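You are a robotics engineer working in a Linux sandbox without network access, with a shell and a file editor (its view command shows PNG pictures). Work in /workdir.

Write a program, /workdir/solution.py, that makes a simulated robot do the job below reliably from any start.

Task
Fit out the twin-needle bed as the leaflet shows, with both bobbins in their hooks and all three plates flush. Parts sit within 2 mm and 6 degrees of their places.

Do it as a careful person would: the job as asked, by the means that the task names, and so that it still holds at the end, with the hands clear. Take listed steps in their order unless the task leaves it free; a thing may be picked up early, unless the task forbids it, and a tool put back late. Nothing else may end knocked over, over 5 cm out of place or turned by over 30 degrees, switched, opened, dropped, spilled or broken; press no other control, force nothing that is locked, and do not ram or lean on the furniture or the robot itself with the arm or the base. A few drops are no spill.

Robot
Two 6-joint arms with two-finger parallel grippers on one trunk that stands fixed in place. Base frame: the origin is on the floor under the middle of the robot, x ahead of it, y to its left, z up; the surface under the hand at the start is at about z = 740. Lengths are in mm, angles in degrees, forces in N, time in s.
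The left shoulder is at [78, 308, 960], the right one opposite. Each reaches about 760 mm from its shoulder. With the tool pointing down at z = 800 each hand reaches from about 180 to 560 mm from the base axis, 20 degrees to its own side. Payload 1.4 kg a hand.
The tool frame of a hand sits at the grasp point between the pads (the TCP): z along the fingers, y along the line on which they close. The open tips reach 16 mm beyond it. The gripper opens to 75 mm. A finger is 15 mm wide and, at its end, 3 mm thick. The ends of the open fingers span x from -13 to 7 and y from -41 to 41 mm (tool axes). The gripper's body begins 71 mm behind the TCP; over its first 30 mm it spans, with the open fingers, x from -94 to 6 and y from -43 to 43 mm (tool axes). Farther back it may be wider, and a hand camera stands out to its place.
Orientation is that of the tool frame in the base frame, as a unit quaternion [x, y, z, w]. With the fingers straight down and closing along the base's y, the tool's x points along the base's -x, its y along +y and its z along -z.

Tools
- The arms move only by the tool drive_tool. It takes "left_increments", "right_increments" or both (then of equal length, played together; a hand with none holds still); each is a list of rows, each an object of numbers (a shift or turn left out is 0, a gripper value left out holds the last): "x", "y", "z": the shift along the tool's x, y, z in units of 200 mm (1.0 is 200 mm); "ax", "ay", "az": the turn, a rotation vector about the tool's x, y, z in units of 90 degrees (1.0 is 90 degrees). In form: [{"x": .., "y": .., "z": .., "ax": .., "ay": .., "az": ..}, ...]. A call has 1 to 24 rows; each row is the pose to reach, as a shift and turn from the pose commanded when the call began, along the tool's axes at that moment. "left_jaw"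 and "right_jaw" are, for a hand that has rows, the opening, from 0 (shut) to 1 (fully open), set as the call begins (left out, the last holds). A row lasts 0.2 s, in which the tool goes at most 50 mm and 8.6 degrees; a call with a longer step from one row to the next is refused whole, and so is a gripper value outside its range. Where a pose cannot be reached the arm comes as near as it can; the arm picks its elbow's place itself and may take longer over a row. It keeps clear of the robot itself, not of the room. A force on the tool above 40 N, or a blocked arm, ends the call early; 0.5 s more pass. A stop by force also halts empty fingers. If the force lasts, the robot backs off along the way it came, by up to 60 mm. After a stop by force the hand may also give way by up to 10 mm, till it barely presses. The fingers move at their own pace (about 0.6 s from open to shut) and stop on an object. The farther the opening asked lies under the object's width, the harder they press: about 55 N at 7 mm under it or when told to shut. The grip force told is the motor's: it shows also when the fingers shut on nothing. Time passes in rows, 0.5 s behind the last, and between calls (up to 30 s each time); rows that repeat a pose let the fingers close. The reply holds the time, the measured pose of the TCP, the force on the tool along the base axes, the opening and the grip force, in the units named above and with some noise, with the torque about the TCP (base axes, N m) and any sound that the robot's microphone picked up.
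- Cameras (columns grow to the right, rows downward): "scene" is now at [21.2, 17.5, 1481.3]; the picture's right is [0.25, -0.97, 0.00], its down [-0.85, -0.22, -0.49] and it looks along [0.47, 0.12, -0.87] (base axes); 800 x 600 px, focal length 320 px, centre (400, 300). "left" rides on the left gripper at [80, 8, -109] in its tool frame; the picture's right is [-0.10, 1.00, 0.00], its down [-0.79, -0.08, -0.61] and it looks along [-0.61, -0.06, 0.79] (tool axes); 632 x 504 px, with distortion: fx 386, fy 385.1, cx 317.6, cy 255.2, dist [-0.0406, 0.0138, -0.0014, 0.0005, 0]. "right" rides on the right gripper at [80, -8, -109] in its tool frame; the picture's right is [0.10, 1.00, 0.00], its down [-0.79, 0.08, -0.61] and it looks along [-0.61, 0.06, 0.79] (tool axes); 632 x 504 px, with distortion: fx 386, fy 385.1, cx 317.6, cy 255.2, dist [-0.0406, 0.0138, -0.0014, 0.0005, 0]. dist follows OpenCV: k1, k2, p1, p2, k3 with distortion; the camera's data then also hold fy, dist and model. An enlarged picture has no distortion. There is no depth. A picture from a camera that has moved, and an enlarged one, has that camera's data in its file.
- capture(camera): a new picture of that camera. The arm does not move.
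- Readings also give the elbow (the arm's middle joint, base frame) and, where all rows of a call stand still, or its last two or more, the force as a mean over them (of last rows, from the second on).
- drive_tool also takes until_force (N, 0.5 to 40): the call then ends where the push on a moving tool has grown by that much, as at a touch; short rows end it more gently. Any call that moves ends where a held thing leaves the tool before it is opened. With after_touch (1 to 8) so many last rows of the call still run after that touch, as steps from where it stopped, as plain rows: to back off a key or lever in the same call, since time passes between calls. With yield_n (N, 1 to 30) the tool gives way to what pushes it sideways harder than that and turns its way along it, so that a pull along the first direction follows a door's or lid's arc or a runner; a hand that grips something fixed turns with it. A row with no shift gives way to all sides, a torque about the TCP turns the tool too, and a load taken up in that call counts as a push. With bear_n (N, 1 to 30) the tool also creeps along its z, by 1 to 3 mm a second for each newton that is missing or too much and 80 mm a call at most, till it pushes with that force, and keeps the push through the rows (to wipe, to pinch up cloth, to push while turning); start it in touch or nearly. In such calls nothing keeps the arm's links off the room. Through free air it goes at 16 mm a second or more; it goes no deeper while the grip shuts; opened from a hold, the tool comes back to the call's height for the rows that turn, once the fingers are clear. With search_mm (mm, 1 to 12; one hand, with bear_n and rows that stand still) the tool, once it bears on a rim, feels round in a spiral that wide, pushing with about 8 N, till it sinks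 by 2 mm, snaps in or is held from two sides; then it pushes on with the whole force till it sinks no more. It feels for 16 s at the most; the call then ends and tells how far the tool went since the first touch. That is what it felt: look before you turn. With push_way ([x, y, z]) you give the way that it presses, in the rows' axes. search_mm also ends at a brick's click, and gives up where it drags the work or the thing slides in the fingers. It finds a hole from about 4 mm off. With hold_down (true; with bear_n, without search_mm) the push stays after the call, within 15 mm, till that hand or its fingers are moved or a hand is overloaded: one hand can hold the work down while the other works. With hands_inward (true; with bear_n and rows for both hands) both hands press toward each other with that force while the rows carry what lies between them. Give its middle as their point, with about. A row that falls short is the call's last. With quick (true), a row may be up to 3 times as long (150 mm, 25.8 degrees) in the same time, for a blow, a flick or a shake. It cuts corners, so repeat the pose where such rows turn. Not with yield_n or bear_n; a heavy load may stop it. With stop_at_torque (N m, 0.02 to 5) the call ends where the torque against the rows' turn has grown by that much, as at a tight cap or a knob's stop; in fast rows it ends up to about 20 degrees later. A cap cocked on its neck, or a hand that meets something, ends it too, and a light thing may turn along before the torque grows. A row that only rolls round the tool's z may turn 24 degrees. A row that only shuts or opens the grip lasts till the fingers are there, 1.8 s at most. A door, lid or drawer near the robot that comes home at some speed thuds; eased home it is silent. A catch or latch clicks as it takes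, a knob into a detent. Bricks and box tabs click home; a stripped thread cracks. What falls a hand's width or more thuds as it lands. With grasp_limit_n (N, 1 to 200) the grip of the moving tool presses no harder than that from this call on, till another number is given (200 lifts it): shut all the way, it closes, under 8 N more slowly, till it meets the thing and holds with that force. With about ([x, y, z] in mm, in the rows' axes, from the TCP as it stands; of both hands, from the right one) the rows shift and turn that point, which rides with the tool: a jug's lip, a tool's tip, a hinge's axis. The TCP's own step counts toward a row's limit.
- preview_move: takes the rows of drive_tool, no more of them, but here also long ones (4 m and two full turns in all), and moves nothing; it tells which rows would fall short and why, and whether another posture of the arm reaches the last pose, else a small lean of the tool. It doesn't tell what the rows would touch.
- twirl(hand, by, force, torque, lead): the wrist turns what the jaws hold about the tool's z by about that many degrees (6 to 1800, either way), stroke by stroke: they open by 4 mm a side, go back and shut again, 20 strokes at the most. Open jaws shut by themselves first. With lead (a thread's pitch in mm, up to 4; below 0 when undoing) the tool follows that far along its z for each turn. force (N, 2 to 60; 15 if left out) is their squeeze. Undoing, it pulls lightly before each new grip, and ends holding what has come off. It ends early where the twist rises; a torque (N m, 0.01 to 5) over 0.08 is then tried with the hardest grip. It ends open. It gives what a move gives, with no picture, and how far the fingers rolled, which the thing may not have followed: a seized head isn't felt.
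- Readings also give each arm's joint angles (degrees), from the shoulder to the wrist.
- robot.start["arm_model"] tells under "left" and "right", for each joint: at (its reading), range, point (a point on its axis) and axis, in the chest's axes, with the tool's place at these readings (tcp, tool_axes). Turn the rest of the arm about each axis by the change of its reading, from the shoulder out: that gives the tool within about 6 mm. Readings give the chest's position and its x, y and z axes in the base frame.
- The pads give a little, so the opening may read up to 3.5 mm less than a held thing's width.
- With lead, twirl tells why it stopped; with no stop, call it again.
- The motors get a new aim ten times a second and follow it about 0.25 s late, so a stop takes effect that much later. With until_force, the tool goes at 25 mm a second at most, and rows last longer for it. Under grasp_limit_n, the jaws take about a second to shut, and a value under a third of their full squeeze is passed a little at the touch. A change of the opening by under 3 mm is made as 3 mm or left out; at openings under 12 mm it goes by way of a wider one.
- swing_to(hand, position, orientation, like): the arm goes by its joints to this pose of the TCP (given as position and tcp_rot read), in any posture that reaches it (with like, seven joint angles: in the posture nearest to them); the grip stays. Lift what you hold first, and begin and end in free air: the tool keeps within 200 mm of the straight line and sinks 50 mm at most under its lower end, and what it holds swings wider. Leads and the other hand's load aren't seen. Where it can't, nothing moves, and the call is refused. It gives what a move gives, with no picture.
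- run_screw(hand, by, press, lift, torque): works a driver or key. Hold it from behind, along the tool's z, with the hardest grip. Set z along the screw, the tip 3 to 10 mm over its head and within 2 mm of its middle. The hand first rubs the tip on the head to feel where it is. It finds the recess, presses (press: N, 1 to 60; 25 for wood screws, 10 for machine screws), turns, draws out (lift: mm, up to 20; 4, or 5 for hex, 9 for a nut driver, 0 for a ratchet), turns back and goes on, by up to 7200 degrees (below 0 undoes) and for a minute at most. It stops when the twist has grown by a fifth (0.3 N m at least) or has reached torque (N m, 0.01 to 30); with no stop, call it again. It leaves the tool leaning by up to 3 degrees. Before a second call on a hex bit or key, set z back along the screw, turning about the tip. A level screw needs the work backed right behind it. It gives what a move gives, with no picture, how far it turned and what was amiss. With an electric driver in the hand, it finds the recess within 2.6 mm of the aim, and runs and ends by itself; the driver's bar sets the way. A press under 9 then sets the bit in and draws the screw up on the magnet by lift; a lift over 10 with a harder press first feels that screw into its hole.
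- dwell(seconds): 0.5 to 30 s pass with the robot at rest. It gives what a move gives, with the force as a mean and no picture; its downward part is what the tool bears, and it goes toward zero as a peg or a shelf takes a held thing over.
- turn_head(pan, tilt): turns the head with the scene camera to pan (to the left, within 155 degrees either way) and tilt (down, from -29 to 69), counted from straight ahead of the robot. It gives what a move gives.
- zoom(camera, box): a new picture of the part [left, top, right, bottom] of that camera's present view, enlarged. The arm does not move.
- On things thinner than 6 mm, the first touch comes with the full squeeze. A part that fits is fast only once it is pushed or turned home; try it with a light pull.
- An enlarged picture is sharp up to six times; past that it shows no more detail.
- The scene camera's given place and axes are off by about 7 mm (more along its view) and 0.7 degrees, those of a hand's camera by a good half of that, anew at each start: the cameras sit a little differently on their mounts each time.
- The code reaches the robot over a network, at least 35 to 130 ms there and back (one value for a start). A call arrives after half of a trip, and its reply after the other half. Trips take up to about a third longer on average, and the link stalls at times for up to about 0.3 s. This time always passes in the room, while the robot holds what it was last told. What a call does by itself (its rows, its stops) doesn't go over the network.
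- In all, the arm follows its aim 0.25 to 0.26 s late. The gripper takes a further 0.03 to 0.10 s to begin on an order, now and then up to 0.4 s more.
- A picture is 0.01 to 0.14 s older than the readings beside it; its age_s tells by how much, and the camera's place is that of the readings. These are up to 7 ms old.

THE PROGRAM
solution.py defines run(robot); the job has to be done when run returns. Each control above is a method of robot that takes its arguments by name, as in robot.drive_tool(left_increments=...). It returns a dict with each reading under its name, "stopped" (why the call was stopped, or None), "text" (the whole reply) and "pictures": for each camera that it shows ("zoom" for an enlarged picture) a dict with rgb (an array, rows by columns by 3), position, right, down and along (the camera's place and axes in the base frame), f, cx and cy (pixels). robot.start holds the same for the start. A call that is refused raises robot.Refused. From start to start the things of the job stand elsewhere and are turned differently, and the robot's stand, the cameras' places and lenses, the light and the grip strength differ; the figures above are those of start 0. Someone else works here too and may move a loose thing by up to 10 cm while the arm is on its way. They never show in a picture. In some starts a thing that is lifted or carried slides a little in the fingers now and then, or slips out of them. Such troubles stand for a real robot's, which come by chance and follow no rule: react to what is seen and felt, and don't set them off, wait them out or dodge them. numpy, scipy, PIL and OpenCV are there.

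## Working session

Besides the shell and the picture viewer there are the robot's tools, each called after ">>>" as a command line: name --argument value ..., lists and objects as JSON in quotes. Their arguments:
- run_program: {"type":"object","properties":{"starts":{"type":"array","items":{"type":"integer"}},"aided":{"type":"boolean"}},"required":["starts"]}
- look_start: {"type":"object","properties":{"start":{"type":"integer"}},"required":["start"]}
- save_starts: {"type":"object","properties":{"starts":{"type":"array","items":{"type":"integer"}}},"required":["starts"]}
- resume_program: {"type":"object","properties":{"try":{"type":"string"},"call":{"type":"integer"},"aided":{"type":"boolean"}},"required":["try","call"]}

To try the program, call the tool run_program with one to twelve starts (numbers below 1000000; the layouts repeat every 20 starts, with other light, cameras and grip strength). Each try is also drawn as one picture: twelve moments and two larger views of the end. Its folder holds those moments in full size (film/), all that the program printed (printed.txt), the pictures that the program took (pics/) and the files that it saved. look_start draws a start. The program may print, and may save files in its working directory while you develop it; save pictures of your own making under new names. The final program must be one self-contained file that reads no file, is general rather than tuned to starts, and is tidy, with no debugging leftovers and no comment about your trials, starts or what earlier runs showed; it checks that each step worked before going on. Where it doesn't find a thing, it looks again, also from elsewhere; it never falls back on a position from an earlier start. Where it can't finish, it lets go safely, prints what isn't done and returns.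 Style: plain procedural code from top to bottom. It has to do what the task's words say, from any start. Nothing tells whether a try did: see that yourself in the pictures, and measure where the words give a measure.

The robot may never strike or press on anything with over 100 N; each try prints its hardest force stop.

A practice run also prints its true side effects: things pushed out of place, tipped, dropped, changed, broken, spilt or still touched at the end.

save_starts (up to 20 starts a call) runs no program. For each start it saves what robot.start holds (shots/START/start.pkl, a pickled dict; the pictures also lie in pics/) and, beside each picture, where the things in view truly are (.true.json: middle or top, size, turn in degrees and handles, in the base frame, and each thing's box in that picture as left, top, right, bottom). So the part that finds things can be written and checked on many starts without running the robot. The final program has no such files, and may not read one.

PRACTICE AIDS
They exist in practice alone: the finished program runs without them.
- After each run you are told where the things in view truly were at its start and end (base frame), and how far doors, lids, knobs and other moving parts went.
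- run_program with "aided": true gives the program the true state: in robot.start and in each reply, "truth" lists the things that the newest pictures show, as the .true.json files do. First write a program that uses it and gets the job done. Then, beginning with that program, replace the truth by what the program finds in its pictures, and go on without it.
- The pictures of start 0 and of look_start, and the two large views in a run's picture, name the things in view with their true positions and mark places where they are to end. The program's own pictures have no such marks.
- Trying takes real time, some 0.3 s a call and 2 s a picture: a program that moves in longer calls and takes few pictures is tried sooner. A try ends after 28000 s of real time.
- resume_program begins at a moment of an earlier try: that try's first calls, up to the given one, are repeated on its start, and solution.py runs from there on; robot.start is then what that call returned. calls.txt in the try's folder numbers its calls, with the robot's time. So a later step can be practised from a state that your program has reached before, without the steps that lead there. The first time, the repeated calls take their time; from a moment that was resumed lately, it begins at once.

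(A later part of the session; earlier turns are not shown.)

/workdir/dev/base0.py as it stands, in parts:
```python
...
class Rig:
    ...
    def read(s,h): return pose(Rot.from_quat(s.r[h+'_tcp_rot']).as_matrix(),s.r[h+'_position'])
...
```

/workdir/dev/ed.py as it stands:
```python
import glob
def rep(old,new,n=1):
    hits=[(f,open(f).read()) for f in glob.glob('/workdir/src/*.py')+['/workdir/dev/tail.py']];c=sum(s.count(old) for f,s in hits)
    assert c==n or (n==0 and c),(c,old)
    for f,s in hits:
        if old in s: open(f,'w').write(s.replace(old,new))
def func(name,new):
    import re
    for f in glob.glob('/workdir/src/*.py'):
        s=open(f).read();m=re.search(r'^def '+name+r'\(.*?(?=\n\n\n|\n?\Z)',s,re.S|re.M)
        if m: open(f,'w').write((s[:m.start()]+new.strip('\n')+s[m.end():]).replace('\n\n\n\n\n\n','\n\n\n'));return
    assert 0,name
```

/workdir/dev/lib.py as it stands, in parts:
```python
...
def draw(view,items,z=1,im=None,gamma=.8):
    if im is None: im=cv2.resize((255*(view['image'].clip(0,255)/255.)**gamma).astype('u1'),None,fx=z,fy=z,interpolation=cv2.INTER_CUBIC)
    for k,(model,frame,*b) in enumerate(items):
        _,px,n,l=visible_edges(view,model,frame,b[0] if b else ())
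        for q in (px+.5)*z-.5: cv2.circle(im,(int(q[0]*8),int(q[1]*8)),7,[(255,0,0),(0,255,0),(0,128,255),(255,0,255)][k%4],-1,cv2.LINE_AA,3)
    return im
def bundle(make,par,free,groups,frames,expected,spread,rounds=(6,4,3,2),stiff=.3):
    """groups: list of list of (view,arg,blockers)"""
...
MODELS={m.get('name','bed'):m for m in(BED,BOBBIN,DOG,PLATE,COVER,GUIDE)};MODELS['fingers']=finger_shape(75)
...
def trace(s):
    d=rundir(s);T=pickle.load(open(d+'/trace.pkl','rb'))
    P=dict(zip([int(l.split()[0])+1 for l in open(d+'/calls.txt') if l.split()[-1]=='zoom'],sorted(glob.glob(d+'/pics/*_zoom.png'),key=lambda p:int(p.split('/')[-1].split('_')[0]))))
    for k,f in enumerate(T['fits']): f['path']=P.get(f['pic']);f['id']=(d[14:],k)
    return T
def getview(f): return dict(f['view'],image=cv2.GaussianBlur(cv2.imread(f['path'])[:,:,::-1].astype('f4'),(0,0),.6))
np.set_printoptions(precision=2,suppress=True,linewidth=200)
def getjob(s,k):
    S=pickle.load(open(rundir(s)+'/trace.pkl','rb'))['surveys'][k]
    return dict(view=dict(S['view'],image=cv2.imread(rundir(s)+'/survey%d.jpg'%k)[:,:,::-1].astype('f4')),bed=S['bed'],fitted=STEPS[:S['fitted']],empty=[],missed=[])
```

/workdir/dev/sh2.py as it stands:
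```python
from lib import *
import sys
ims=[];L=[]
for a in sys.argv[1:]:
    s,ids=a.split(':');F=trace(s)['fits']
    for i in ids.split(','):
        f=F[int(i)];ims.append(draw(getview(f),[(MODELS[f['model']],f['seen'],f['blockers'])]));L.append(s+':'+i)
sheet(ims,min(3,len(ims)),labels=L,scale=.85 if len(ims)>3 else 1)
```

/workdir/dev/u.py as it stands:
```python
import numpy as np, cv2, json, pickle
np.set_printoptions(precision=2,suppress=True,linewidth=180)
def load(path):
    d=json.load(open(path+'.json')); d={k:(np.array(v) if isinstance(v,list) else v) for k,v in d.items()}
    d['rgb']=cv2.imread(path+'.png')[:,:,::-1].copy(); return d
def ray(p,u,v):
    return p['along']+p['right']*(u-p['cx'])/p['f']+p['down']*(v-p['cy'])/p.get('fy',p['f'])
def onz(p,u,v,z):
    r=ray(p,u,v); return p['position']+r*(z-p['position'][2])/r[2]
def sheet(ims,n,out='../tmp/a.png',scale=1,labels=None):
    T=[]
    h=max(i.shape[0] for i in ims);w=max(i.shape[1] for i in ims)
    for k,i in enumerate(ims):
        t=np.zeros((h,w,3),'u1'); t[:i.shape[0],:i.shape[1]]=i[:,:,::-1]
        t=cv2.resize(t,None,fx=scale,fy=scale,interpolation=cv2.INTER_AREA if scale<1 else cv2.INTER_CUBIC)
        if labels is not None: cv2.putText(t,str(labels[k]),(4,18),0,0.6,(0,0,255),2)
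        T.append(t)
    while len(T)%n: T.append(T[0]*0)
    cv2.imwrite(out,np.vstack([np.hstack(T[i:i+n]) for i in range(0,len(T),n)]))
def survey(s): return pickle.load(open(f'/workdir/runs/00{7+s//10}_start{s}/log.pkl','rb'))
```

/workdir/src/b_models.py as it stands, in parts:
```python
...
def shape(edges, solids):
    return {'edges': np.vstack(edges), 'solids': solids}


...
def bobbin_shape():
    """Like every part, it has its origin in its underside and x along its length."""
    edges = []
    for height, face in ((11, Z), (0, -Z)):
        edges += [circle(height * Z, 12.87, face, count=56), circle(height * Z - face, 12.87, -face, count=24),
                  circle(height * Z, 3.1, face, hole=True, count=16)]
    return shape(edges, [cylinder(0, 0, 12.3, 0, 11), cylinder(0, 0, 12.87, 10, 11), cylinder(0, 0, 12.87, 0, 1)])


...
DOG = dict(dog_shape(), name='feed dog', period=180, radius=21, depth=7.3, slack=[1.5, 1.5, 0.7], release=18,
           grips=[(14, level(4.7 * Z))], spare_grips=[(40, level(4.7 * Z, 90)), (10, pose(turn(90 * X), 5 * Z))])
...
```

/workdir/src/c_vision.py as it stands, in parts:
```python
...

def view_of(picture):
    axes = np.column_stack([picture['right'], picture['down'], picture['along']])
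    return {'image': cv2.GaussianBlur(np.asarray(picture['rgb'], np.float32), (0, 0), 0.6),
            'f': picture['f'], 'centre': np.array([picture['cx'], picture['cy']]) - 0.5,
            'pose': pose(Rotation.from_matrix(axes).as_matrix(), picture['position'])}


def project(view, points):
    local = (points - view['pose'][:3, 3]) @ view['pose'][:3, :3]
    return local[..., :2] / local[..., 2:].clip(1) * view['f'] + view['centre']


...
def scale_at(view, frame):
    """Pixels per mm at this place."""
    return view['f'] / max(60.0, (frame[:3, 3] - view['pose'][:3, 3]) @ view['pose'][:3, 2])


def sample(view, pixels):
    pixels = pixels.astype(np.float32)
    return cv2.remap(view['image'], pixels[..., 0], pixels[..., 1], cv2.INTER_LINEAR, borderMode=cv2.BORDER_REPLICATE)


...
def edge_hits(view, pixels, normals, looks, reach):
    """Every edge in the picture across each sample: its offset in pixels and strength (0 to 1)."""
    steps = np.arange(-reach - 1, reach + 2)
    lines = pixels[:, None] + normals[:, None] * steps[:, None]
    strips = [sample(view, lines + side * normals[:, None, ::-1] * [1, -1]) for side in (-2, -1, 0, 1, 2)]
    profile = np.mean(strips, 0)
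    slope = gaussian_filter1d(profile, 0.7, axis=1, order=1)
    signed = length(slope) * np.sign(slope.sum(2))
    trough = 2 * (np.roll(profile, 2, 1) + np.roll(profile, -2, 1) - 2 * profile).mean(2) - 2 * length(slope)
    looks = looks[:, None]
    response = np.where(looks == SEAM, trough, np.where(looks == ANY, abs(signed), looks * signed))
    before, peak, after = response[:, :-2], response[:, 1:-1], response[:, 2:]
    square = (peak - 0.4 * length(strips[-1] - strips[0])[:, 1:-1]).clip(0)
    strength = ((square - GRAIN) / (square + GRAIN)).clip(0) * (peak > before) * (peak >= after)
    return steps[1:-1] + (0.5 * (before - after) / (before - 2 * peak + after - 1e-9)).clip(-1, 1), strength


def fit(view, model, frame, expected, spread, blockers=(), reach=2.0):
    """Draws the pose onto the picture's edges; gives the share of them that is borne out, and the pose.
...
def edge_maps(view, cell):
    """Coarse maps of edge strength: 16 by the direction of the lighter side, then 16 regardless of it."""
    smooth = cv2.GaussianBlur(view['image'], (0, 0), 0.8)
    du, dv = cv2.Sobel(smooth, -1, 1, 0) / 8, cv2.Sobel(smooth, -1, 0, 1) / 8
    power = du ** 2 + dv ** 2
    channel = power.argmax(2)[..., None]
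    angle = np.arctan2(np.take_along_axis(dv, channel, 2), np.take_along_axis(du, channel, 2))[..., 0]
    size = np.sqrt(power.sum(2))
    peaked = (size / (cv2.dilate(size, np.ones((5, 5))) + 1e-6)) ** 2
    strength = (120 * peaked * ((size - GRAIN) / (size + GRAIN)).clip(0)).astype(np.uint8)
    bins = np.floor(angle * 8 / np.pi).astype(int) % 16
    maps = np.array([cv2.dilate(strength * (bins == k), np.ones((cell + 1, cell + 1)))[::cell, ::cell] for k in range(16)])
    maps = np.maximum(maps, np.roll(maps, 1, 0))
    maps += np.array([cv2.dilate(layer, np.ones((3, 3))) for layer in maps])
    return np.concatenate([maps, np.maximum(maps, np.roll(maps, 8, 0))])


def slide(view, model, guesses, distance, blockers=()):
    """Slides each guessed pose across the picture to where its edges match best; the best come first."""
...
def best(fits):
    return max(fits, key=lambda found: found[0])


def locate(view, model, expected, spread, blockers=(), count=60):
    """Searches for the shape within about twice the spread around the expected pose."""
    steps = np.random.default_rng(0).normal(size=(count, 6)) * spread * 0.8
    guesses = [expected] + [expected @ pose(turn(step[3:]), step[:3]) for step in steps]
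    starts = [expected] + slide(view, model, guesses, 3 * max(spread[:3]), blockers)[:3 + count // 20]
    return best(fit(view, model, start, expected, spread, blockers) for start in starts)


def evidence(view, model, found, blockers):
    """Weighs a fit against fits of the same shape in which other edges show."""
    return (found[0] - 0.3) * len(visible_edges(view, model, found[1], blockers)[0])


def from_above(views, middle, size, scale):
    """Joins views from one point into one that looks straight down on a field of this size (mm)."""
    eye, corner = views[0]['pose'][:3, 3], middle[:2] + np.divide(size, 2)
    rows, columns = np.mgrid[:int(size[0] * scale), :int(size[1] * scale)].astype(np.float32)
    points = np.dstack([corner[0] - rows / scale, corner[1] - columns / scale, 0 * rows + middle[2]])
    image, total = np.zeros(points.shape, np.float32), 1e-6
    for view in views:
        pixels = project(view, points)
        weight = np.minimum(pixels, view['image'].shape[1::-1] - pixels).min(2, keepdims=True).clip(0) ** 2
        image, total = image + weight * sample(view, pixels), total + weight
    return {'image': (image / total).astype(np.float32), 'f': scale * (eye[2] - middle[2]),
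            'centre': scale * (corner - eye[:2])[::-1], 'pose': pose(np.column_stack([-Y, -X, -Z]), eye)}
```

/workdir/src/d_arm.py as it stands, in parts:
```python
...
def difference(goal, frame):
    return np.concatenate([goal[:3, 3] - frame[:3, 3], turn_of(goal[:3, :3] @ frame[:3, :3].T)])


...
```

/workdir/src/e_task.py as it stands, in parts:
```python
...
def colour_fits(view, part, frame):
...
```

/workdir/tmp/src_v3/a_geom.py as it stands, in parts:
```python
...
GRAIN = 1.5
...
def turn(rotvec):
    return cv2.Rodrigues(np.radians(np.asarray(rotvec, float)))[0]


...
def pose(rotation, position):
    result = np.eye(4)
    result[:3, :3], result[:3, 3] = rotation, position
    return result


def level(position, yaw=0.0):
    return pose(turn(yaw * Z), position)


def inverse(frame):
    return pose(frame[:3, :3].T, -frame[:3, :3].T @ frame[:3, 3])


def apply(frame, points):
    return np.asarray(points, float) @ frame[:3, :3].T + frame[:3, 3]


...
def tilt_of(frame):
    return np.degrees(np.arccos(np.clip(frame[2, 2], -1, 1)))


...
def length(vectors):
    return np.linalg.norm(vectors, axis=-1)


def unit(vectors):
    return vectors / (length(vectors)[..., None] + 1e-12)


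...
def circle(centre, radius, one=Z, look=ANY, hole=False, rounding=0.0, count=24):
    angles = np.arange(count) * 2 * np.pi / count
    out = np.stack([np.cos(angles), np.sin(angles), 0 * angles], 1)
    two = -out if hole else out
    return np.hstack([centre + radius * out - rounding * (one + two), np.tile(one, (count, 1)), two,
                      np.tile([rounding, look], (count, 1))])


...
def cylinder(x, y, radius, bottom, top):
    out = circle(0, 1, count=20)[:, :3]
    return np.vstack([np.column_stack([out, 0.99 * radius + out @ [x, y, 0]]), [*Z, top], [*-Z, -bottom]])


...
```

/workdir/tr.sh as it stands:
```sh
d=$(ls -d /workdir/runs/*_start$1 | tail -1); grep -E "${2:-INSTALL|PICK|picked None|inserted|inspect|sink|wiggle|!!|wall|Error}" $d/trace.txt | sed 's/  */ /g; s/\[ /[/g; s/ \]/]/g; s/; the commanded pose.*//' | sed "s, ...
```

```bash
cd /workdir/dev && cat > bob.py <<'E'
from lib import *
import sys
ims=[]
for s in sys.argv[1:]:
    S=trace(s)['surveys'];k=[i for i,x in enumerate(S) if x['fitted']==4][0];j=getjob(s,k);u,v=project(j['view'],j['bed'][:3,3]).astype(int)
    ims.append(j['view']['image'][v-80:v+80,u-160:u+160].astype('u1'))
sheet(ims,4,labels=sys.argv[1:],scale=1)
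E
python bob.py 29 30 33 34 35 36 37 39 40 41 42 52; cd ..; sh tr.sh 36 "examined|PICK|picked|#.*bobbin|miss|jaws|travel" | awk '$1>=50 && $1<=82' | cut -c1-140
```

```text
 50 89 travel right [310. -430. 960.] off [1.51 0.29 -2.32 0.09 0.27 -0.03] w 46.0
 53 96 travel left [358. 13.9 802.51] off [0.02 5.42 -4.43 0.61 0.11 1.02] w 75.2
 54 96 #11 loc bobbin pic 55 sup 0.58 [1.37 -6.41 2.08 -0.73 -0.22 -0.]
 54 96 examined left ([361.0, 6.0, 742.0], -45, 0)
 54 96 PICK bobbin left cost 5 lean 18 w 26 [361. 6. 742.] -45 [555. 176. 781.] -15 tilt 0 0
 55 99 travel left [359.37 7.49 781.59] off [-0.01 4.91 -2.23 0.95 0.44 0.72] w 48.0
 56 99 #12 loc bobbin pic 57 sup 0.58 [-0.3 -0.43 0.67 0.13 0.06 -0.]
 56 99 miss 12.8 [4.79 -10.81 -14.13 -0.77 -0.36 -0.66]
 57 101 travel left [359.07 7.07 767.26] off [2.17 1.62 -1.02 0.3 -0.03 0.45] w 48.0
 66 112 #13 loc bobbin pic 67 sup 0.54 [-0.73 -0.44 0.03 0.11 0.02 0.]
 66 112 miss 0.4 [-0.7 -0.51 0.47 0.05 -0.62 0.16]
 66 112 miss 0.4 [-0.7 -0.51 0.47 0.05 -0.62 0.16]
 67 114 jaws 0 24.0 (35.3, 0.2)
 68 114 #14 loc bobbin pic 69 sup 0.23 [1.43 -0.47 -0.09 -3.97 -2.05 0.02]
 68 114 #15 loc bobbin pic 69 sup 0.26 [1.46 -0.46 -0.06 -3.97 -2.35 0.02]
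 69 117 jaws 48 48.0 (0.1, 0.1)
 70 120 travel left [359.09 7.52 786.54] off [0.54 -0.56 0.6 -0.25 -0.28 -0.05] w 48.0
 70 120 picked None
 71 125 travel left [310. 430. 960.] off [-0.43 -0.35 -2.46 -0.04 0.65 -0.2] w 48.0
 80 149 travel left [365.29 13.9 831.25] off [0.91 3.85 -0.41 0.72 0.1 1.06] w 75.2
 81 149 #16 loc bobbin pic 82 sup 0.48 [-4.85 -3.24 2.83 0.22 -0.17 -0.]
 81 149 #17 tum bobbin pic 82 sup 0.49 [-4.85 -3.23 8.89 -48.13 -173.42 0.1]
 81 149 examined left ([361.0, 8.0, 753.0], 149, 180)
 82 157 travel left [360.53 10.67 804.14] off [-1.13 4.76 -3.9 1.02 0.28 1.27] w 75.2
```

View /workdir/tmp/a.png

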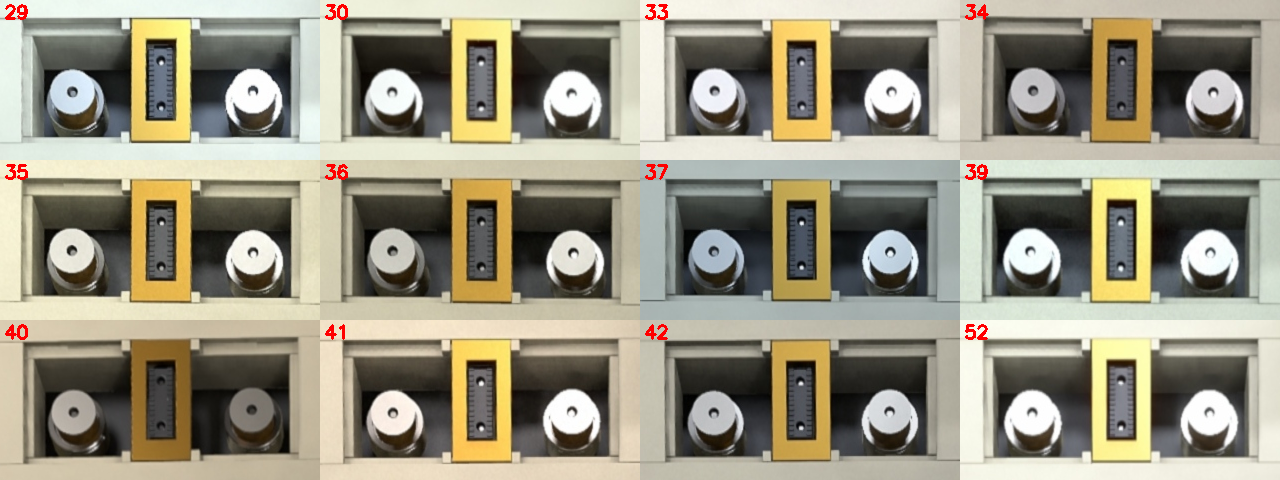

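```bash
cd /workdir; for s in 37 41; do sh tr.sh $s "picked None|#.*(bobbin|dog)" | grep -B2 "picked None" | cut -c1-100; done; for s in 34 37 40 42; do echo $s; sh tr.sh $s "examined.*None|#" | grep -B1 "examined.*None" | grep '#' | cut -c1-110; done
```

```text
 66 112 #14 loc bobbin pic 67 sup 0.18 [1.47 -1.75 -1.7 -1.97 -3.52 0.01]
 66 112 #15 loc bobbin pic 67 sup 0.28 [2.18 -2.59 -2.42 -1.05 -1.46 0.]
 68 118 picked None
--
 227 390 #59 loc feed dog pic 228 sup 0.47 [-0.43 -0.44 0.13 0.46 0.38 -0.15]
 236 402 #60 loc feed dog pic 237 sup 0.46 [0.17 0.03 -0.51 -0.18 -0.02 -0.02]
 238 407 picked None
 63 108 #14 loc bobbin pic 64 sup 0.25 [1.68 -0.77 -0.94 -4.44 -1.41 0.01]
 63 108 #15 loc bobbin pic 64 sup 0.29 [1.82 -0.95 -1.08 -4.54 -1.62 0.03]
 65 114 picked None
34
 183 272 #57 loc throat plate pic 184 sup 0.38 [-3.89 -3.35 1.43 1.62 -0.62 0.31]
 262 430 #67 tum throat plate pic 263 sup 0.00 [-45.78 -45.74 -3.37 22.56 -39.3 -75.91]
37
 184 315 #52 loc feed dog pic 185 sup 0.00 [0.9 -0.91 0.67 0.02 0.02 -0.]
40
 102 156 #29 loc bobbin pic 103 sup 0.02 [-1.73 -1.86 0.76 0. -0.16 -0.]
42
 54 92 #10 loc bobbin pic 55 sup 0.02 [-0.11 1.06 -0.25 0.03 -0.13 0.]
```

```bash
cd /workdir/dev; python sh2.py 36:14 37:14,52 41:14 34:57,67 40:29 42:10 37:59
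```

```text
(no output)
```

View /workdir/tmp/a.png

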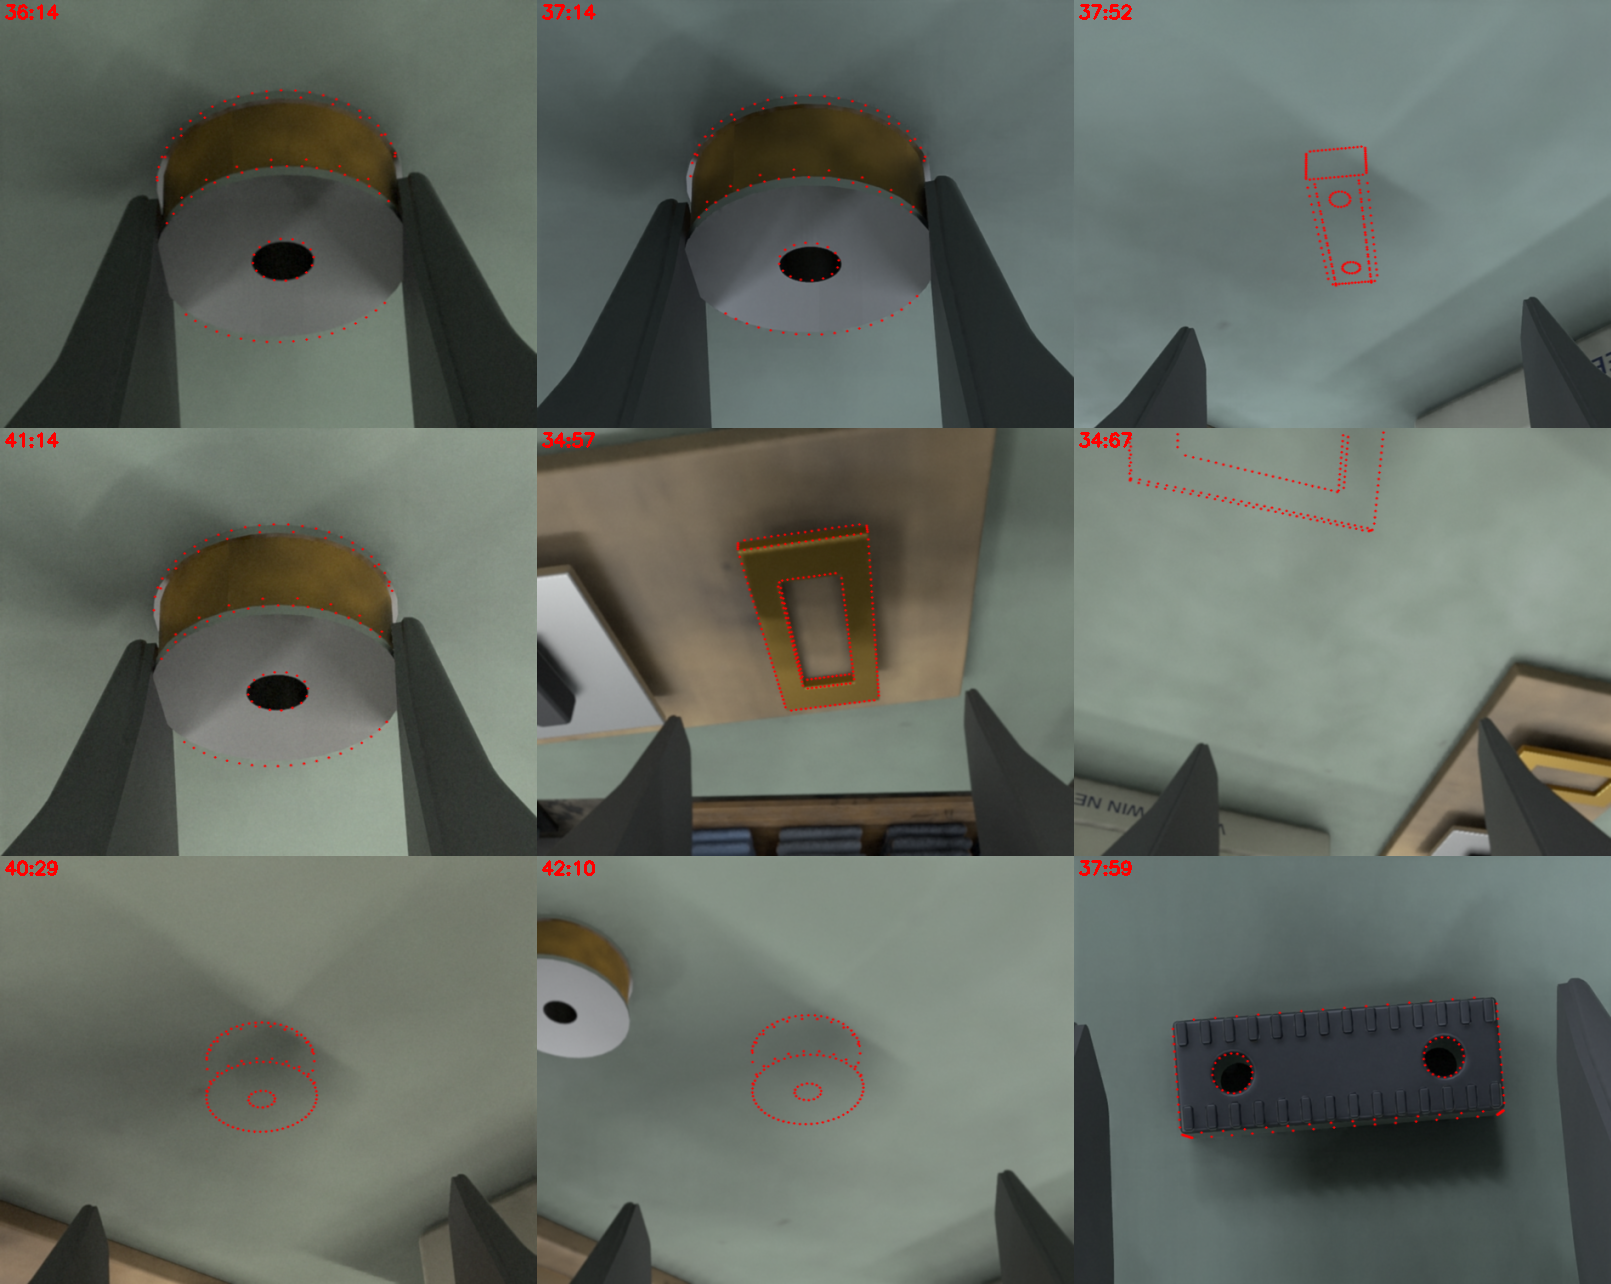

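```bash
cd /workdir/dev; cat > t33.py <<'E'
from lib import *
import os
def noise(v):
    g=cv2.Sobel(cv2.blur(v['image'],(1,3)),-1,1,0)/8
    return np.percentile(length(g[::3,::3]),[25,50])
for d in sorted(glob.glob('../runs/01[789]_*')):
    F=trace(d.split('/')[-1])['fits'];o=[]
    for by in ('see_held','examine','see_bed'):
        L=[f for f in F if f['by']==by];L=L[::max(1,len(L)//8)]
        N=np.array([[*noise(v),np.median(v['image'])] for v in map(getview,L)]);o+=[by,np.percentile(N[:,1],[0,50,100]),'%3.0f'%np.median(N[:,2])]
    print(d[-2:],*o)
E
python t33.py
```

```text
21 see_held [0.53 0.86 0.99]  76 examine [0.61 1.   1.03]  95 see_bed [0.88 0.99 1.14] 103
25 see_held [0.83 1.05 1.09]  76 examine [0.86 1.02 1.2 ] 125 see_bed [0.95 1.14 1.35] 122
28 see_held [0.57 0.66 0.71]  80 examine [0.59 0.63 0.68]  90 see_bed [0.62 0.7  0.8 ]  97
29 see_held [0.46 0.49 0.89]  96 examine [0.48 0.57 0.82] 111 see_bed [0.52 0.61 0.94] 138
30 see_held [0.44 0.86 0.92]  66 examine [0.45 0.76 1.01] 106 see_bed [0.48 0.97 1.02] 118
31 see_held [0.42 0.49 0.57]  58 examine [0.43 0.52 0.57]  98 see_bed [0.45 0.54 0.65] 132
33 see_held [0.46 0.58 0.65]  76 examine [0.46 0.51 0.7 ] 105 see_bed [0.56 0.66 0.7 ] 121
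34 see_held [0.47 0.5  1.07]  73 examine [0.48 0.55 1.04]  86 see_bed [0.55 0.6  1.15] 119
35 see_held [0.6  0.64 0.68] 152 examine [0.58 0.63 0.75] 117 see_bed [0.59 0.7  0.91] 160
36 see_held [0.78 0.89 0.9 ]  60 examine [0.74 0.83 0.92]  86 see_bed [0.83 0.96 1.03]  94
37 see_held [0.4  0.48 1.29]  73 examine [0.37 0.39 1.28]  81 see_bed [0.49 0.53 1.44]  99
39 see_held [0.44 0.48 0.52]  71 examine [0.43 0.51 0.65]  95 see_bed [0.44 0.52 0.61] 115
40 see_held [0.53 0.84 0.87]  74 examine [0.74 0.86 0.92]  92 see_bed [0.85 0.9  1.  ] 103
41 see_held [0.97 1.1  1.18]  85 examine [0.95 1.09 1.16]  99 see_bed [1.07 1.17 1.26] 151
42 see_held [0.43 0.48 0.76]  81 examine [0.39 0.42 0.82] 105 see_bed [0.47 0.52 0.72]  93
52 see_held [0.54 0.62 0.67] 104 examine [0.51 0.61 0.76] 128 see_bed [0.58 0.71 0.82] 135
```

```bash
cd /workdir/dev; cat > t34.py <<'E'
from lib import *
import lib,sys,collections
def noise(v):
    g=cv2.Sobel(cv2.blur(v['image'],(1,3)),-1,1,0)/8
    return np.median(length(g[::3,::3]))
def small(f,S):
    v=f['view'];raw=cv2.imread(f['path'])[:,:,::-1].astype('f4');k=min(1,S/scale_at(v,f['expected']))
    im=cv2.resize(raw,None,fx=k,fy=k,interpolation=cv2.INTER_AREA)
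    return dict(v,image=cv2.GaussianBlur(im,(0,0),.6),f=v['f']*k,centre=(v['centre']+.5)*k-.5)
V=[(99,0),(99,1.2),(6,0),(4.5,0),(3.5,0),(4.5,1.5),(3.5,1.5)]
def run1(f,S,g):
    v=small(f,S);lib.GRAIN=min(1.5,max(.7,g*noise(v))) if g else 1.5
    return locate(v,MODELS[f['model']],f['expected'],f['spread'],f['blockers'],150 if f['by']=='examine' else 60)
if __name__=='__main__':
  for s,i in ((36,14),(37,14),(41,14),(34,57),(40,29),(37,52)):
    f=trace(s)['fits'][i];print(s,i,'scale %.1f'%scale_at(f['view'],f['expected']),[round(run1(f,*x)[0],2) for x in V])
  R=collections.defaultdict(list);P=collections.defaultdict(list)
  for s in sys.argv[1:]:
    F=trace(s)['fits'];prev=None;n=collections.Counter()
    for f in F:
        if f['by']=='pick': prev=None
        if f['by']=='see_held' and f['spread'][0]<2 and n[f['model']]<6:
            n[f['model']]+=1
            r=[run1(f,*x) for x in V];R[f['model']].append([a for a,b in r]);c=[inverse(f['view']['pose'])@b for a,b in r]
            if prev: P[f['model']].append([[abs(length(a[:3,3])-length(b[:3,3])),length(difference(a,b)[3:])] for a,b in zip(c,prev)])
            prev=c
  for m in R: print(m,'\n sup',np.percentile(R[m],5,axis=0),np.median(R[m],0),'\n dist',np.median(P[m],0)[:,0],'ang',np.median(P[m],0)[:,1])
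E
time python t34.py 34 36 37 41 25 40 39 33
```

```text
36 14 scale 11.1 [np.float64(0.23), np.float64(0.24), np.float64(0.31), np.float64(0.37), np.float64(0.42), np.float64(0.44), np.float64(0.48)]
37 14 scale 11.1 [np.float64(0.18), np.float64(0.63), np.float64(0.29), np.float64(0.35), np.float64(0.39), np.float64(0.64), np.float64(0.46)]
41 14 scale 11.1 [np.float64(0.25), np.float64(0.26), np.float64(0.35), np.float64(0.4), np.float64(0.44), np.float64(0.42), np.float64(0.45)]
34 57 scale 3.7 [np.float64(0.38), np.float64(0.47), np.float64(0.38), np.float64(0.38), np.float64(0.38), np.float64(0.45), np.float64(0.46)]
40 29 scale 4.9 [np.float64(0.02), np.float64(0.04), np.float64(0.02), np.float64(0.02), np.float64(0.02), np.float64(0.04), np.float64(0.05)]
37 52 scale 4.4 [np.float64(0.0), np.float64(0.0), np.float64(0.0), np.float64(0.0), np.float64(0.0), np.float64(0.0), np.float64(0.0)]
bobbin 
 sup [0.27 0.33 0.36 0.4  0.44 0.47 0.47] [0.66 0.75 0.7  0.69 0.66 0.75 0.69] 
 dist [0.12 0.11 0.17 0.27 0.48 0.28 0.47] ang [0.12 0.12 0.15 0.15 0.29 0.15 0.28]
feed dog 
 sup [0.39 0.43 0.46 0.47 0.49 0.54 0.54] [0.52 0.56 0.55 0.58 0.62 0.65 0.67] 
 dist [0.51 0.5  0.61 0.51 0.81 0.47 0.77] ang [0.49 0.48 0.46 0.47 0.43 0.42 0.5 ]
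throat plate 
 sup [0.41 0.42 0.42 0.46 0.49 0.48 0.52] [0.6  0.62 0.58 0.63 0.66 0.67 0.7 ] 
 dist [0.29 0.22 0.28 0.18 0.26 0.29 0.28] ang [0.39 0.44 0.41 0.32 0.44 0.32 0.44]
hook cover 
 sup [0.56 0.59 0.56 0.57 0.58 0.6  0.62] [0.65 0.68 0.65 0.66 0.68 0.69 0.71] 
 dist [0.25 0.31 0.25 0.37 0.4  0.37 0.31] ang [0.58 0.62 0.58 0.65 0.88 0.75 1.03]
edge guide 
 sup [0.46 0.5  0.49 0.54 0.55 0.59 0.6 ] [0.53 0.57 0.56 0.6  0.64 0.66 0.68] 
 dist [0.11 0.18 0.07 0.09 0.07 0.1  0.07] ang [0.16 0.22 0.14 0.18 0.22 0.21 0.23]
real	3m33.741s
user	3m20.371s
sys	0m9.706s
```

```bash
cd /workdir/dev; cat > t35.py <<'E'
from t34 import *
def bob(p,a=0):
    R,r,t,H=p['R'],p['r'],p['t'],p['H'];edges=[]
    for height, face in ((H, Z), (0, -Z)):
        edges += [circle(height * Z, R, face, count=56), circle(height * Z - t*face, R, -face, count=24),
                  circle(height * Z - t*face, r, -face, count=32),circle(height * Z, p['h'], face, hole=True, count=16)]
    return shape(edges, [cylinder(0, 0, r, 0, H), cylinder(0, 0, R, H-t, H), cylinder(0, 0, R, 0, t)])
G=[];Fr=[]
for s in (28,29,31,33,34,35,39,52,42,30):
    L=[f for f in trace(s)['fits'] if f['model']=='bobbin' and f['by'] in('pick','see_held') and f['support']>.6]
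    for f in L[::3]: G.append([(getview(f),0,f['blockers'])]);Fr.append(f['seen'])
print(len(G));p=dict(R=12.87,r=12.2,t=1,H=11,h=3.1)
bundle(bob,p,['r','t','H','h'],G,Fr,Fr,[1,1,1,1,1,1],rounds=(4,3,2,2))
m=bob(p)
for s,i in ((36,14),(37,14),(41,14)):
    f=trace(s)['fits'][i]
    for S,g in ((99,0),(99,1.3),(7,1.3),(5,1.3)):
        v=small(f,S);lib.GRAIN=min(1.5,max(.7,g*noise(v))) if g else 1.5
        a,b=locate(v,m,f['expected'],f['spread'],f['blockers']);print(s,S,g,'%.2f'%a,difference(b,f['expected']))
E
python t35.py
```

```text
50
support 0.721 med 0.12 {'r': 12.27, 't': 1.07, 'H': 11.1, 'h': 3.12}
36 99 0 0.22 [ 1.7  -0.87 -0.56 -4.29 -1.88  0.  ]
36 99 1.3 0.52 [ 0.87  0.42  0.13 -0.01 -0.07  0.  ]
36 7 1.3 0.61 [ 0.84  0.43  0.14  0.02  0.01 -0.  ]
36 5 1.3 0.40 [ 1.73 -0.69 -0.86 -2.9  -1.73 -0.  ]
37 99 0 0.50 [-0.19  0.02 -0.27 -0.1   0.11 -0.  ]
37 99 1.3 0.65 [-0.19  0.02 -0.27 -0.09  0.11 -0.  ]
37 7 1.3 0.64 [-0.18  0.02 -0.28 -0.08  0.09 -0.  ]
37 5 1.3 0.61 [-0.19  0.04 -0.27 -0.04  0.1  -0.  ]
41 99 0 0.53 [ 0.79  0.67 -0.32 -0.08  0.12 -0.  ]
41 99 1.3 0.56 [ 0.79  0.67 -0.32 -0.09  0.12 -0.  ]
41 7 1.3 0.44 [ 0.81  0.65 -0.36 -0.11  0.16 -0.  ]
41 5 1.3 0.39 [ 1.22 -0.02 -0.83 -2.63  0.15 -0.02]
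```

```bash
cd /workdir/dev; python - <<'E'
from ed import *
rep('''        edges += [circle(height * Z, 12.87, face, count=56), circle(height * Z - face, 12.87, -face, count=24),
                  circle(height * Z, 3.1, face, hole=True, count=16)]
''','''        edges += [circle(height * Z, 12.87, face, count=56), circle(height * Z, 3.1, face, hole=True, count=20),
                  circle(height * Z - face, 12.87, -face), circle(height * Z - face, 12.27, -face)]
''')
E
cat > t36.py <<'E'
from t34 import *
import pickle
cv2.setNumThreads(1)
_em=lib.edge_maps
def em2(view,cell):
    s=max(0,cell/4.)
    return _em(dict(view,image=cv2.GaussianBlur(view['image'],(0,0),s)*np.float32((1+s*s/2)**.35)) if s>.8 else view,cell)
def loc(view,model,expected,spread,blockers,count,blur,mode,seed=0):
    lib.edge_maps=em2 if blur else _em
    steps = np.random.default_rng(seed).normal(size=(count, 6)) * spread * 0.8
    guesses = [expected] + [expected @ pose(turn(step[3:]), step[:3]) for step in steps]
    starts = [expected] + slide(view, model, guesses, 3 * max(spread[:3]), blockers)[:3 + count // 20]
    if mode==0: return best(fit(view, model, start, expected, spread, blockers) for start in starts)
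    if mode==1: return best(fit(view, model, start, expected, spread, blockers,2 if k%2==0 else .9) for k,start in enumerate(starts))
    if mode==2: return best(fit(view, model, start, expected, spread, blockers,r) for start in starts for r in (2,.8))
V=[(0,0),(1,0),(0,1),(1,1),(0,2),(1,2)]
out=[]
for s in sys.argv[2:]:
    F=trace(s)['fits'];n=collections.Counter()
    for f in F:
        key=f['model'],f['by']
        if f['by'] in('see_held','pick','examine') and f['spread'][0] in(1.5,2) or f['spread'][2]==7 and f['by']=='examine':
            n[key]+=1
            if n[key]>(2 if f['by']=='see_held' else 1): continue
            v=getview(f);lib.GRAIN=min(1.5,max(.7,1.3*noise(v)));a=(v,MODELS[f['model']],f['expected'],f['spread'],f['blockers'],150 if f['by']=='examine' else 60)
            r=[loc(*a,*x) for x in V]+[loc(*a,1,2,1)]
            out.append((f['id'],key,r))
pickle.dump(out,open(sys.argv[1],'wb'))
E
export OMP_NUM_THREADS=1 OPENBLAS_NUM_THREADS=1; time (python t36.py ../tmp/b1.pkl 34 36 37 41 25 28 29 52 & python t36.py ../tmp/b2.pkl 40 39 33 42 35 30 31 21; wait)
cat > t37.py <<'E'
from lib import *
O=pickle.load(open('../tmp/b1.pkl','rb'))+pickle.load(open('../tmp/b2.pkl','rb'))
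S=np.array([[a for a,b in r] for _,_,r in O]);ok=S.max(1)>.3;L=(S.max(1,keepdims=True)-S)[ok]
print(len(L),(L>.03).sum(0),(L>.08).sum(0),np.percentile(S[ok],[1,5,50],axis=0))
for (i,k,r),s in zip(O,S):
    if s.max()-s.min()>.08: print(i,k,s)
E
python t37.py
```

```text
312 [27 27 14 13  5  4  2] [0 0 1 0 0 0 0] [[0.43 0.43 0.44 0.44 0.45 0.45 0.45]
 [0.49 0.48 0.49 0.49 0.5  0.5  0.5 ]
 [0.65 0.65 0.65 0.65 0.65 0.65 0.65]]
('017_start25', 97) ('throat plate', 'see_held') [0.39 0.4  0.29 0.37 0.39 0.4  0.4 ]
real	5m6.972s
user	9m14.021s
sys	0m15.723s
```

```bash
cd /workdir/dev; python - <<'E'
from ed import *
func('view_of','''
def view_of(picture):
    axes = np.column_stack([picture['right'], picture['down'], picture['along']])
    image = cv2.GaussianBlur(np.asarray(picture['rgb'], np.float32), (0, 0), 0.6)
    return {'image': image, 'grain': grain_of(image), 'f': picture['f'],
            'centre': np.array([picture['cx'], picture['cy']]) - 0.5,
            'pose': pose(Rotation.from_matrix(axes).as_matrix(), picture['position'])}
''')
rep('''def view_of(picture):''','''def grain_of(image):
    """The steepest change of colour from pixel to pixel that is taken for noise."""
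    slopes = length(cv2.Sobel(cv2.blur(image, (1, 3)), -1, 1, 0)[::3, ::3]) / 8
    return np.clip(1.3 * np.median(slopes), GRAIN / 2, GRAIN)


def view_of(picture):''')
rep("((square - GRAIN) / (square + GRAIN))","((square - view['grain']) / (square + view['grain']))")
rep("((size - GRAIN) / (size + GRAIN))","((size - view['grain']) / (size + view['grain']))")
rep("""(image / total).astype(np.float32), 'f'""","""(image / total).astype(np.float32), 'grain': GRAIN, 'f'""")
rep("""expected, spread, blockers) for start in starts)""","""expected, spread, blockers, reach) for start in starts for reach in (2.0, 0.8))""")
s=open('lib.py').read()
s=s.replace("def getview(f): return dict(f['view'],image=cv2.GaussianBlur(cv2.imread(f['path'])[:,:,::-1].astype('f4'),(0,0),.6))","def getview(f):\n    im=cv2.GaussianBlur(cv2.imread(f['path'])[:,:,::-1].astype('f4'),(0,0),.6);return dict(f['view'],image=im,grain=grain_of(im))").replace("dict(S['view'],image","dict(S['view'],grain=1.5,image")
open('lib.py','w').write(s)
E
cat > t38.py <<'E'
from lib import *
import collections,lib
flip=level(9.25*Z)@pose(turn(180*X),0)
C=collections.defaultdict(list);_s=sample;last=[0]
def smp(v,p): last[0]=_s(v,p);return last[0]
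for d in sorted(glob.glob('../runs/01[789]_*')):
    o=[]
    for f in trace(d.split('/')[-1])['fits']:
        if f['by']=='examine' and f['support']>.42 and f['model']!='bed' and not d.endswith('21'):
            v=getview(f);lib.sample=smp;colour_fits(v,MODELS[f['model']],f['seen']);lib.sample=_s;r,g,b=np.median(last[0][0],0);C[f['model']].append((r/b,g))
        if f['by']=='examine' and f['model']=='feed dog' and f['support']>.38:
            v=getview(f);g=f['seen'];g=g if tilt_of(g)<90 else g@flip
            r=[locate(v,DOG,h,[2]*6,f['blockers'],20) for h in (g,g@flip)]
            o.append('#%d %.0f/%.0f'%(f['id'][1],*[evidence(v,DOG,x,f['blockers']) for x in r]))
    print(d[-2:],*o)
for k in C: print(k,np.percentile(C[k],[0,5,50,95,100],axis=0).T.round(2).tolist())
E
python t38.py
```

```text
21 #117 88/75 #121 70/59 #126 87/77 #127 87/77 #128 75/60
25 #54 73/51 #60 47/58 #61 47/58 #64 51/57 #68 57/42 #69 58/42 #70 63/39
28 #52 88/64
29 #40 97/63
30 #58 67/52 #64 78/60
31 #38 99/77
33 #47 71/60 #51 101/76
34 #38 68/56 #42 69/58
35 #40 98/70
36 #46 80/69 #50 73/63
37 #48 76/64 #53 59/50 #54 58/72 #55 48/67 #61 95/76 #62 94/76 #63 93/77
39 #38 83/63
40 #48 80/66
41 #48 64/59 #53 82/63
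42 #57 73/62 #62 56/44
52 #45 83/64
bobbin [[1.55, 3.13, 4.14, 6.54, 8.05], [24.99, 26.5, 51.45, 118.57, 133.02]]
feed dog [[0.74, 0.75, 0.91, 1.01, 1.09], [23.38, 27.13, 71.7, 131.1, 152.14]]
throat plate [[2.0, 2.13, 3.18, 4.11, 4.59], [36.32, 40.83, 77.75, 151.67, 167.82]]
hook cover [[0.8, 0.83, 0.97, 1.1, 1.15], [21.08, 26.09, 48.88, 108.39, 117.76]]
edge guide [[0.42, 0.49, 0.59, 0.72, 0.78], [66.39, 76.52, 100.47, 122.91, 135.48]]
```

```bash
cd /workdir/dev; python - <<'E'
from lib import *
flip=level(9.25*Z)@pose(turn(180*X),0);ims=[]
for s,i in ((37,54),(37,55),(25,61),(41,48)):
    f=trace(s)['fits'][i];v=getview(f);g=f['seen'];g=g if tilt_of(g)<90 else g@flip
    u,w=project(v,apply(g,5*Z)).astype(int)*2
    for it in ([],[(DOG,locate(v,DOG,g,[2]*6,f['blockers'],20)[1])],[(DOG,locate(v,DOG,g@flip,[2]*6,f['blockers'],20)[1])]):
        im=np.pad(draw(v,it,2,gamma=.6),((200,200),(250,250),(0,0)));ims.append(im[w+60:w+340,u+30:u+470])
sheet(ims,3,scale=1)
E
```

```text
(no output)
```

View /workdir/tmp/a.png

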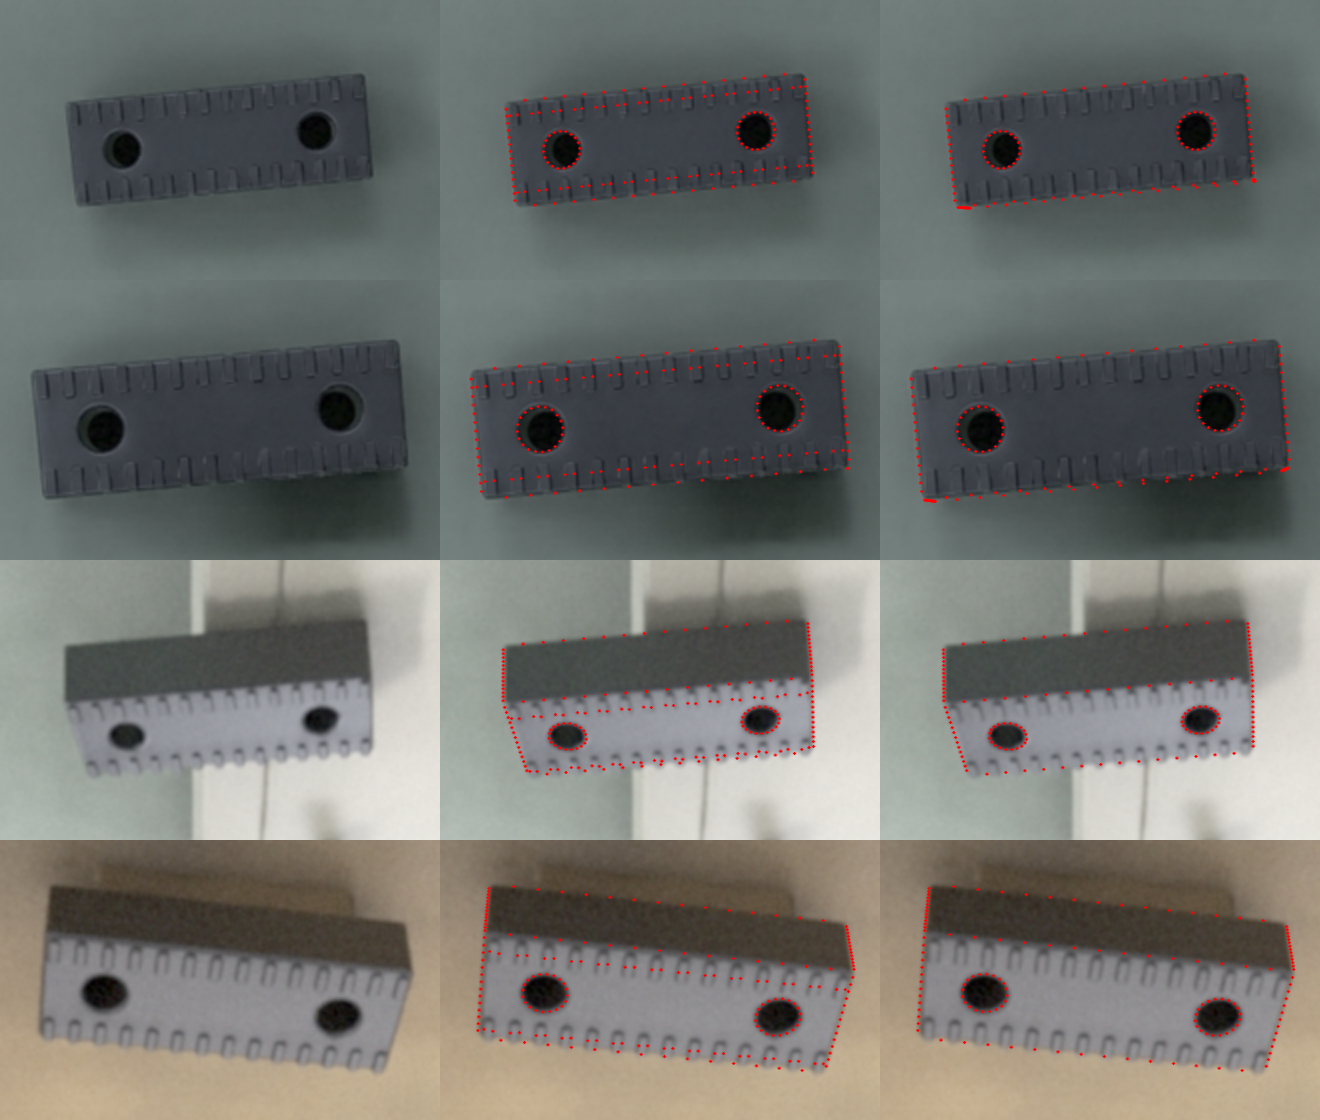

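```bash
cd /workdir/dev; cat > t39.py <<'E'
from lib import *
import os
flip=pose(turn(180*X),9.25*Z)
def ripple(view,frame,yz):
    along=2.89*np.arange(-6,6,.1)
    rows=sample(view,project(view,apply(frame,[[[x,y,z] for x in along] for y,z in yz]))).mean(2)
    p=(abs(np.fft.rfft(np.diff(rows,append=rows[:,-1:])))**2).sum(0)
    return p[[12,24]].max()/np.median(p[8:29])
N=[];P=[]
for d in sorted(glob.glob('../runs/01[1-9]_*')):
    if not os.path.exists(d+'/trace.pkl'): continue
    for f in trace(d.split('/')[-1])['fits']:
        if f.get('by')=='examine' and f['model']=='feed dog' and f['support']>.42:
            v=getview(f);g=f['seen'];e=apply(inverse(g),v['pose'][:3,3])
            if e[2]<0: g=g@flip;e=apply(inverse(g),v['pose'][:3,3])
            P.append((round(ripple(v,g,[(y,9.7) for y in(-6,-5,-4,4,5,6)]),1),f['id'],round(scale_at(v,g),1)))
            if abs(unit(e)[1])>.45: N.append(ripple(v,g,[(7*np.sign(e[1]),z) for z in(2,2.7,3.4,4.1,4.8,5.5)]))
print(len(P),*sorted(P)[:14],sep='\n');print(np.sort(N).round(1))
E
python t39.py | sed 's/np.float..//g'
```

```text
123
((0.6), ('015_start32', 66), (4.8))
((0.7), ('015_start32', 96), (4.8))
((0.8), ('014_start32', 73), (4.4))
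((0.9), ('015_start32', 97), (4.0))
((1.0), ('014_start32', 81), (4.6))
((1.0), ('015_start32', 67), (4.0))
((1.0), ('015_start32', 72), (4.1))
((1.0), ('015_start32', 82), (4.0))
((1.0), ('015_start32', 89), (4.1))
((1.0), ('015_start32', 94), (4.2))
((1.1), ('015_start32', 69), (4.1))
((1.2), ('014_start32', 68), (4.7))
((1.2), ('015_start32', 62), (4.4))
((1.2), ('015_start32', 99), (4.0))
[0.6 0.6 0.7 0.8 0.8 0.8 0.8 0.8 0.9 0.9 1.  1.  1.  1.  1.  1.1 1.1 1.1 1.2 1.3 1.3 1.3 1.3 1.4 1.4 1.4 1.4 1.4 1.4 1.4 1.4 1.4 1.5 1.5 1.5 1.5 1.6 1.6 1.7 1.8 1.8 1.8 1.9 1.9 5.4 5.9 8.5 9. ]
```

```bash
cd /workdir/dev; cat >> t39.py <<'E'
print([(float(a),b[0][1:3]+b[0][-2:],b[1]) for a,b,c in sorted(P) if a<14])
E
python t39.py | tail -1;  python - <<'E'
from lib import *
ims=[]
for s,I in (('015_start32',(62,66,72,82,96)),('014_start32',(68,73,81))):
  F=trace(s)['fits']
  for i in I:
    f=F[i];v=getview(f);u,w=project(v,apply(f['seen'],5*Z)).astype(int)
    im=np.pad(draw(v,[],1,gamma=.6),((100,100),(140,140),(0,0)));ims.append(im[w:w+200,u:u+280])
sheet(ims,4,scale=1)
E
```

```text
[(0.6000000238418579, '1532', 66), (0.699999988079071, '1532', 96), (0.800000011920929, '1432', 73), (0.8999999761581421, '1532', 97), (1.0, '1432', 81), (1.0, '1532', 67), (1.0, '1532', 72), (1.0, '1532', 82), (1.0, '1532', 89), (1.0, '1532', 94), (1.100000023841858, '1532', 69), (1.2000000476837158, '1432', 68), (1.2000000476837158, '1532', 62), (1.2000000476837158, '1532', 99), (1.2000000476837158, '1532', 138), (1.2999999523162842, '1432', 66), (1.399999976158142, '1532', 60), (1.399999976158142, '1532', 71), (1.399999976158142, '1532', 95), (1.5, '1532', 77), (1.5, '1532', 108), (1.5, '1532', 120), (1.600000023841858, '1432', 79), (1.7000000476837158, '1532', 87), (1.7000000476837158, '1532',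 125), (1.7999999523162842, '1532', 74), (1.7999999523162842, '1532', 92), (1.899999976158142, '1532', 86), (2.0999999046325684, '1532', 79), (2.200000047683716, '1532', 93), (2.299999952316284, '1532', 84), (2.5, '1532', 126), (2.700000047683716, '1532', 57), (2.700000047683716, '1532', 109), (2.700000047683716, '1532', 140), (2.799999952316284, '1532', 128), (3.5, '1532', 78), (3.5999999046325684, '1532', 55), (3.5999999046325684, '1532', 80), (4.900000095367432, '1532', 76), (4.900000095367432, '1532', 123), (7.599999904632568, '1532', 91), (10.0, '1532', 106), (10.800000190734863, '1532', 107)]
```

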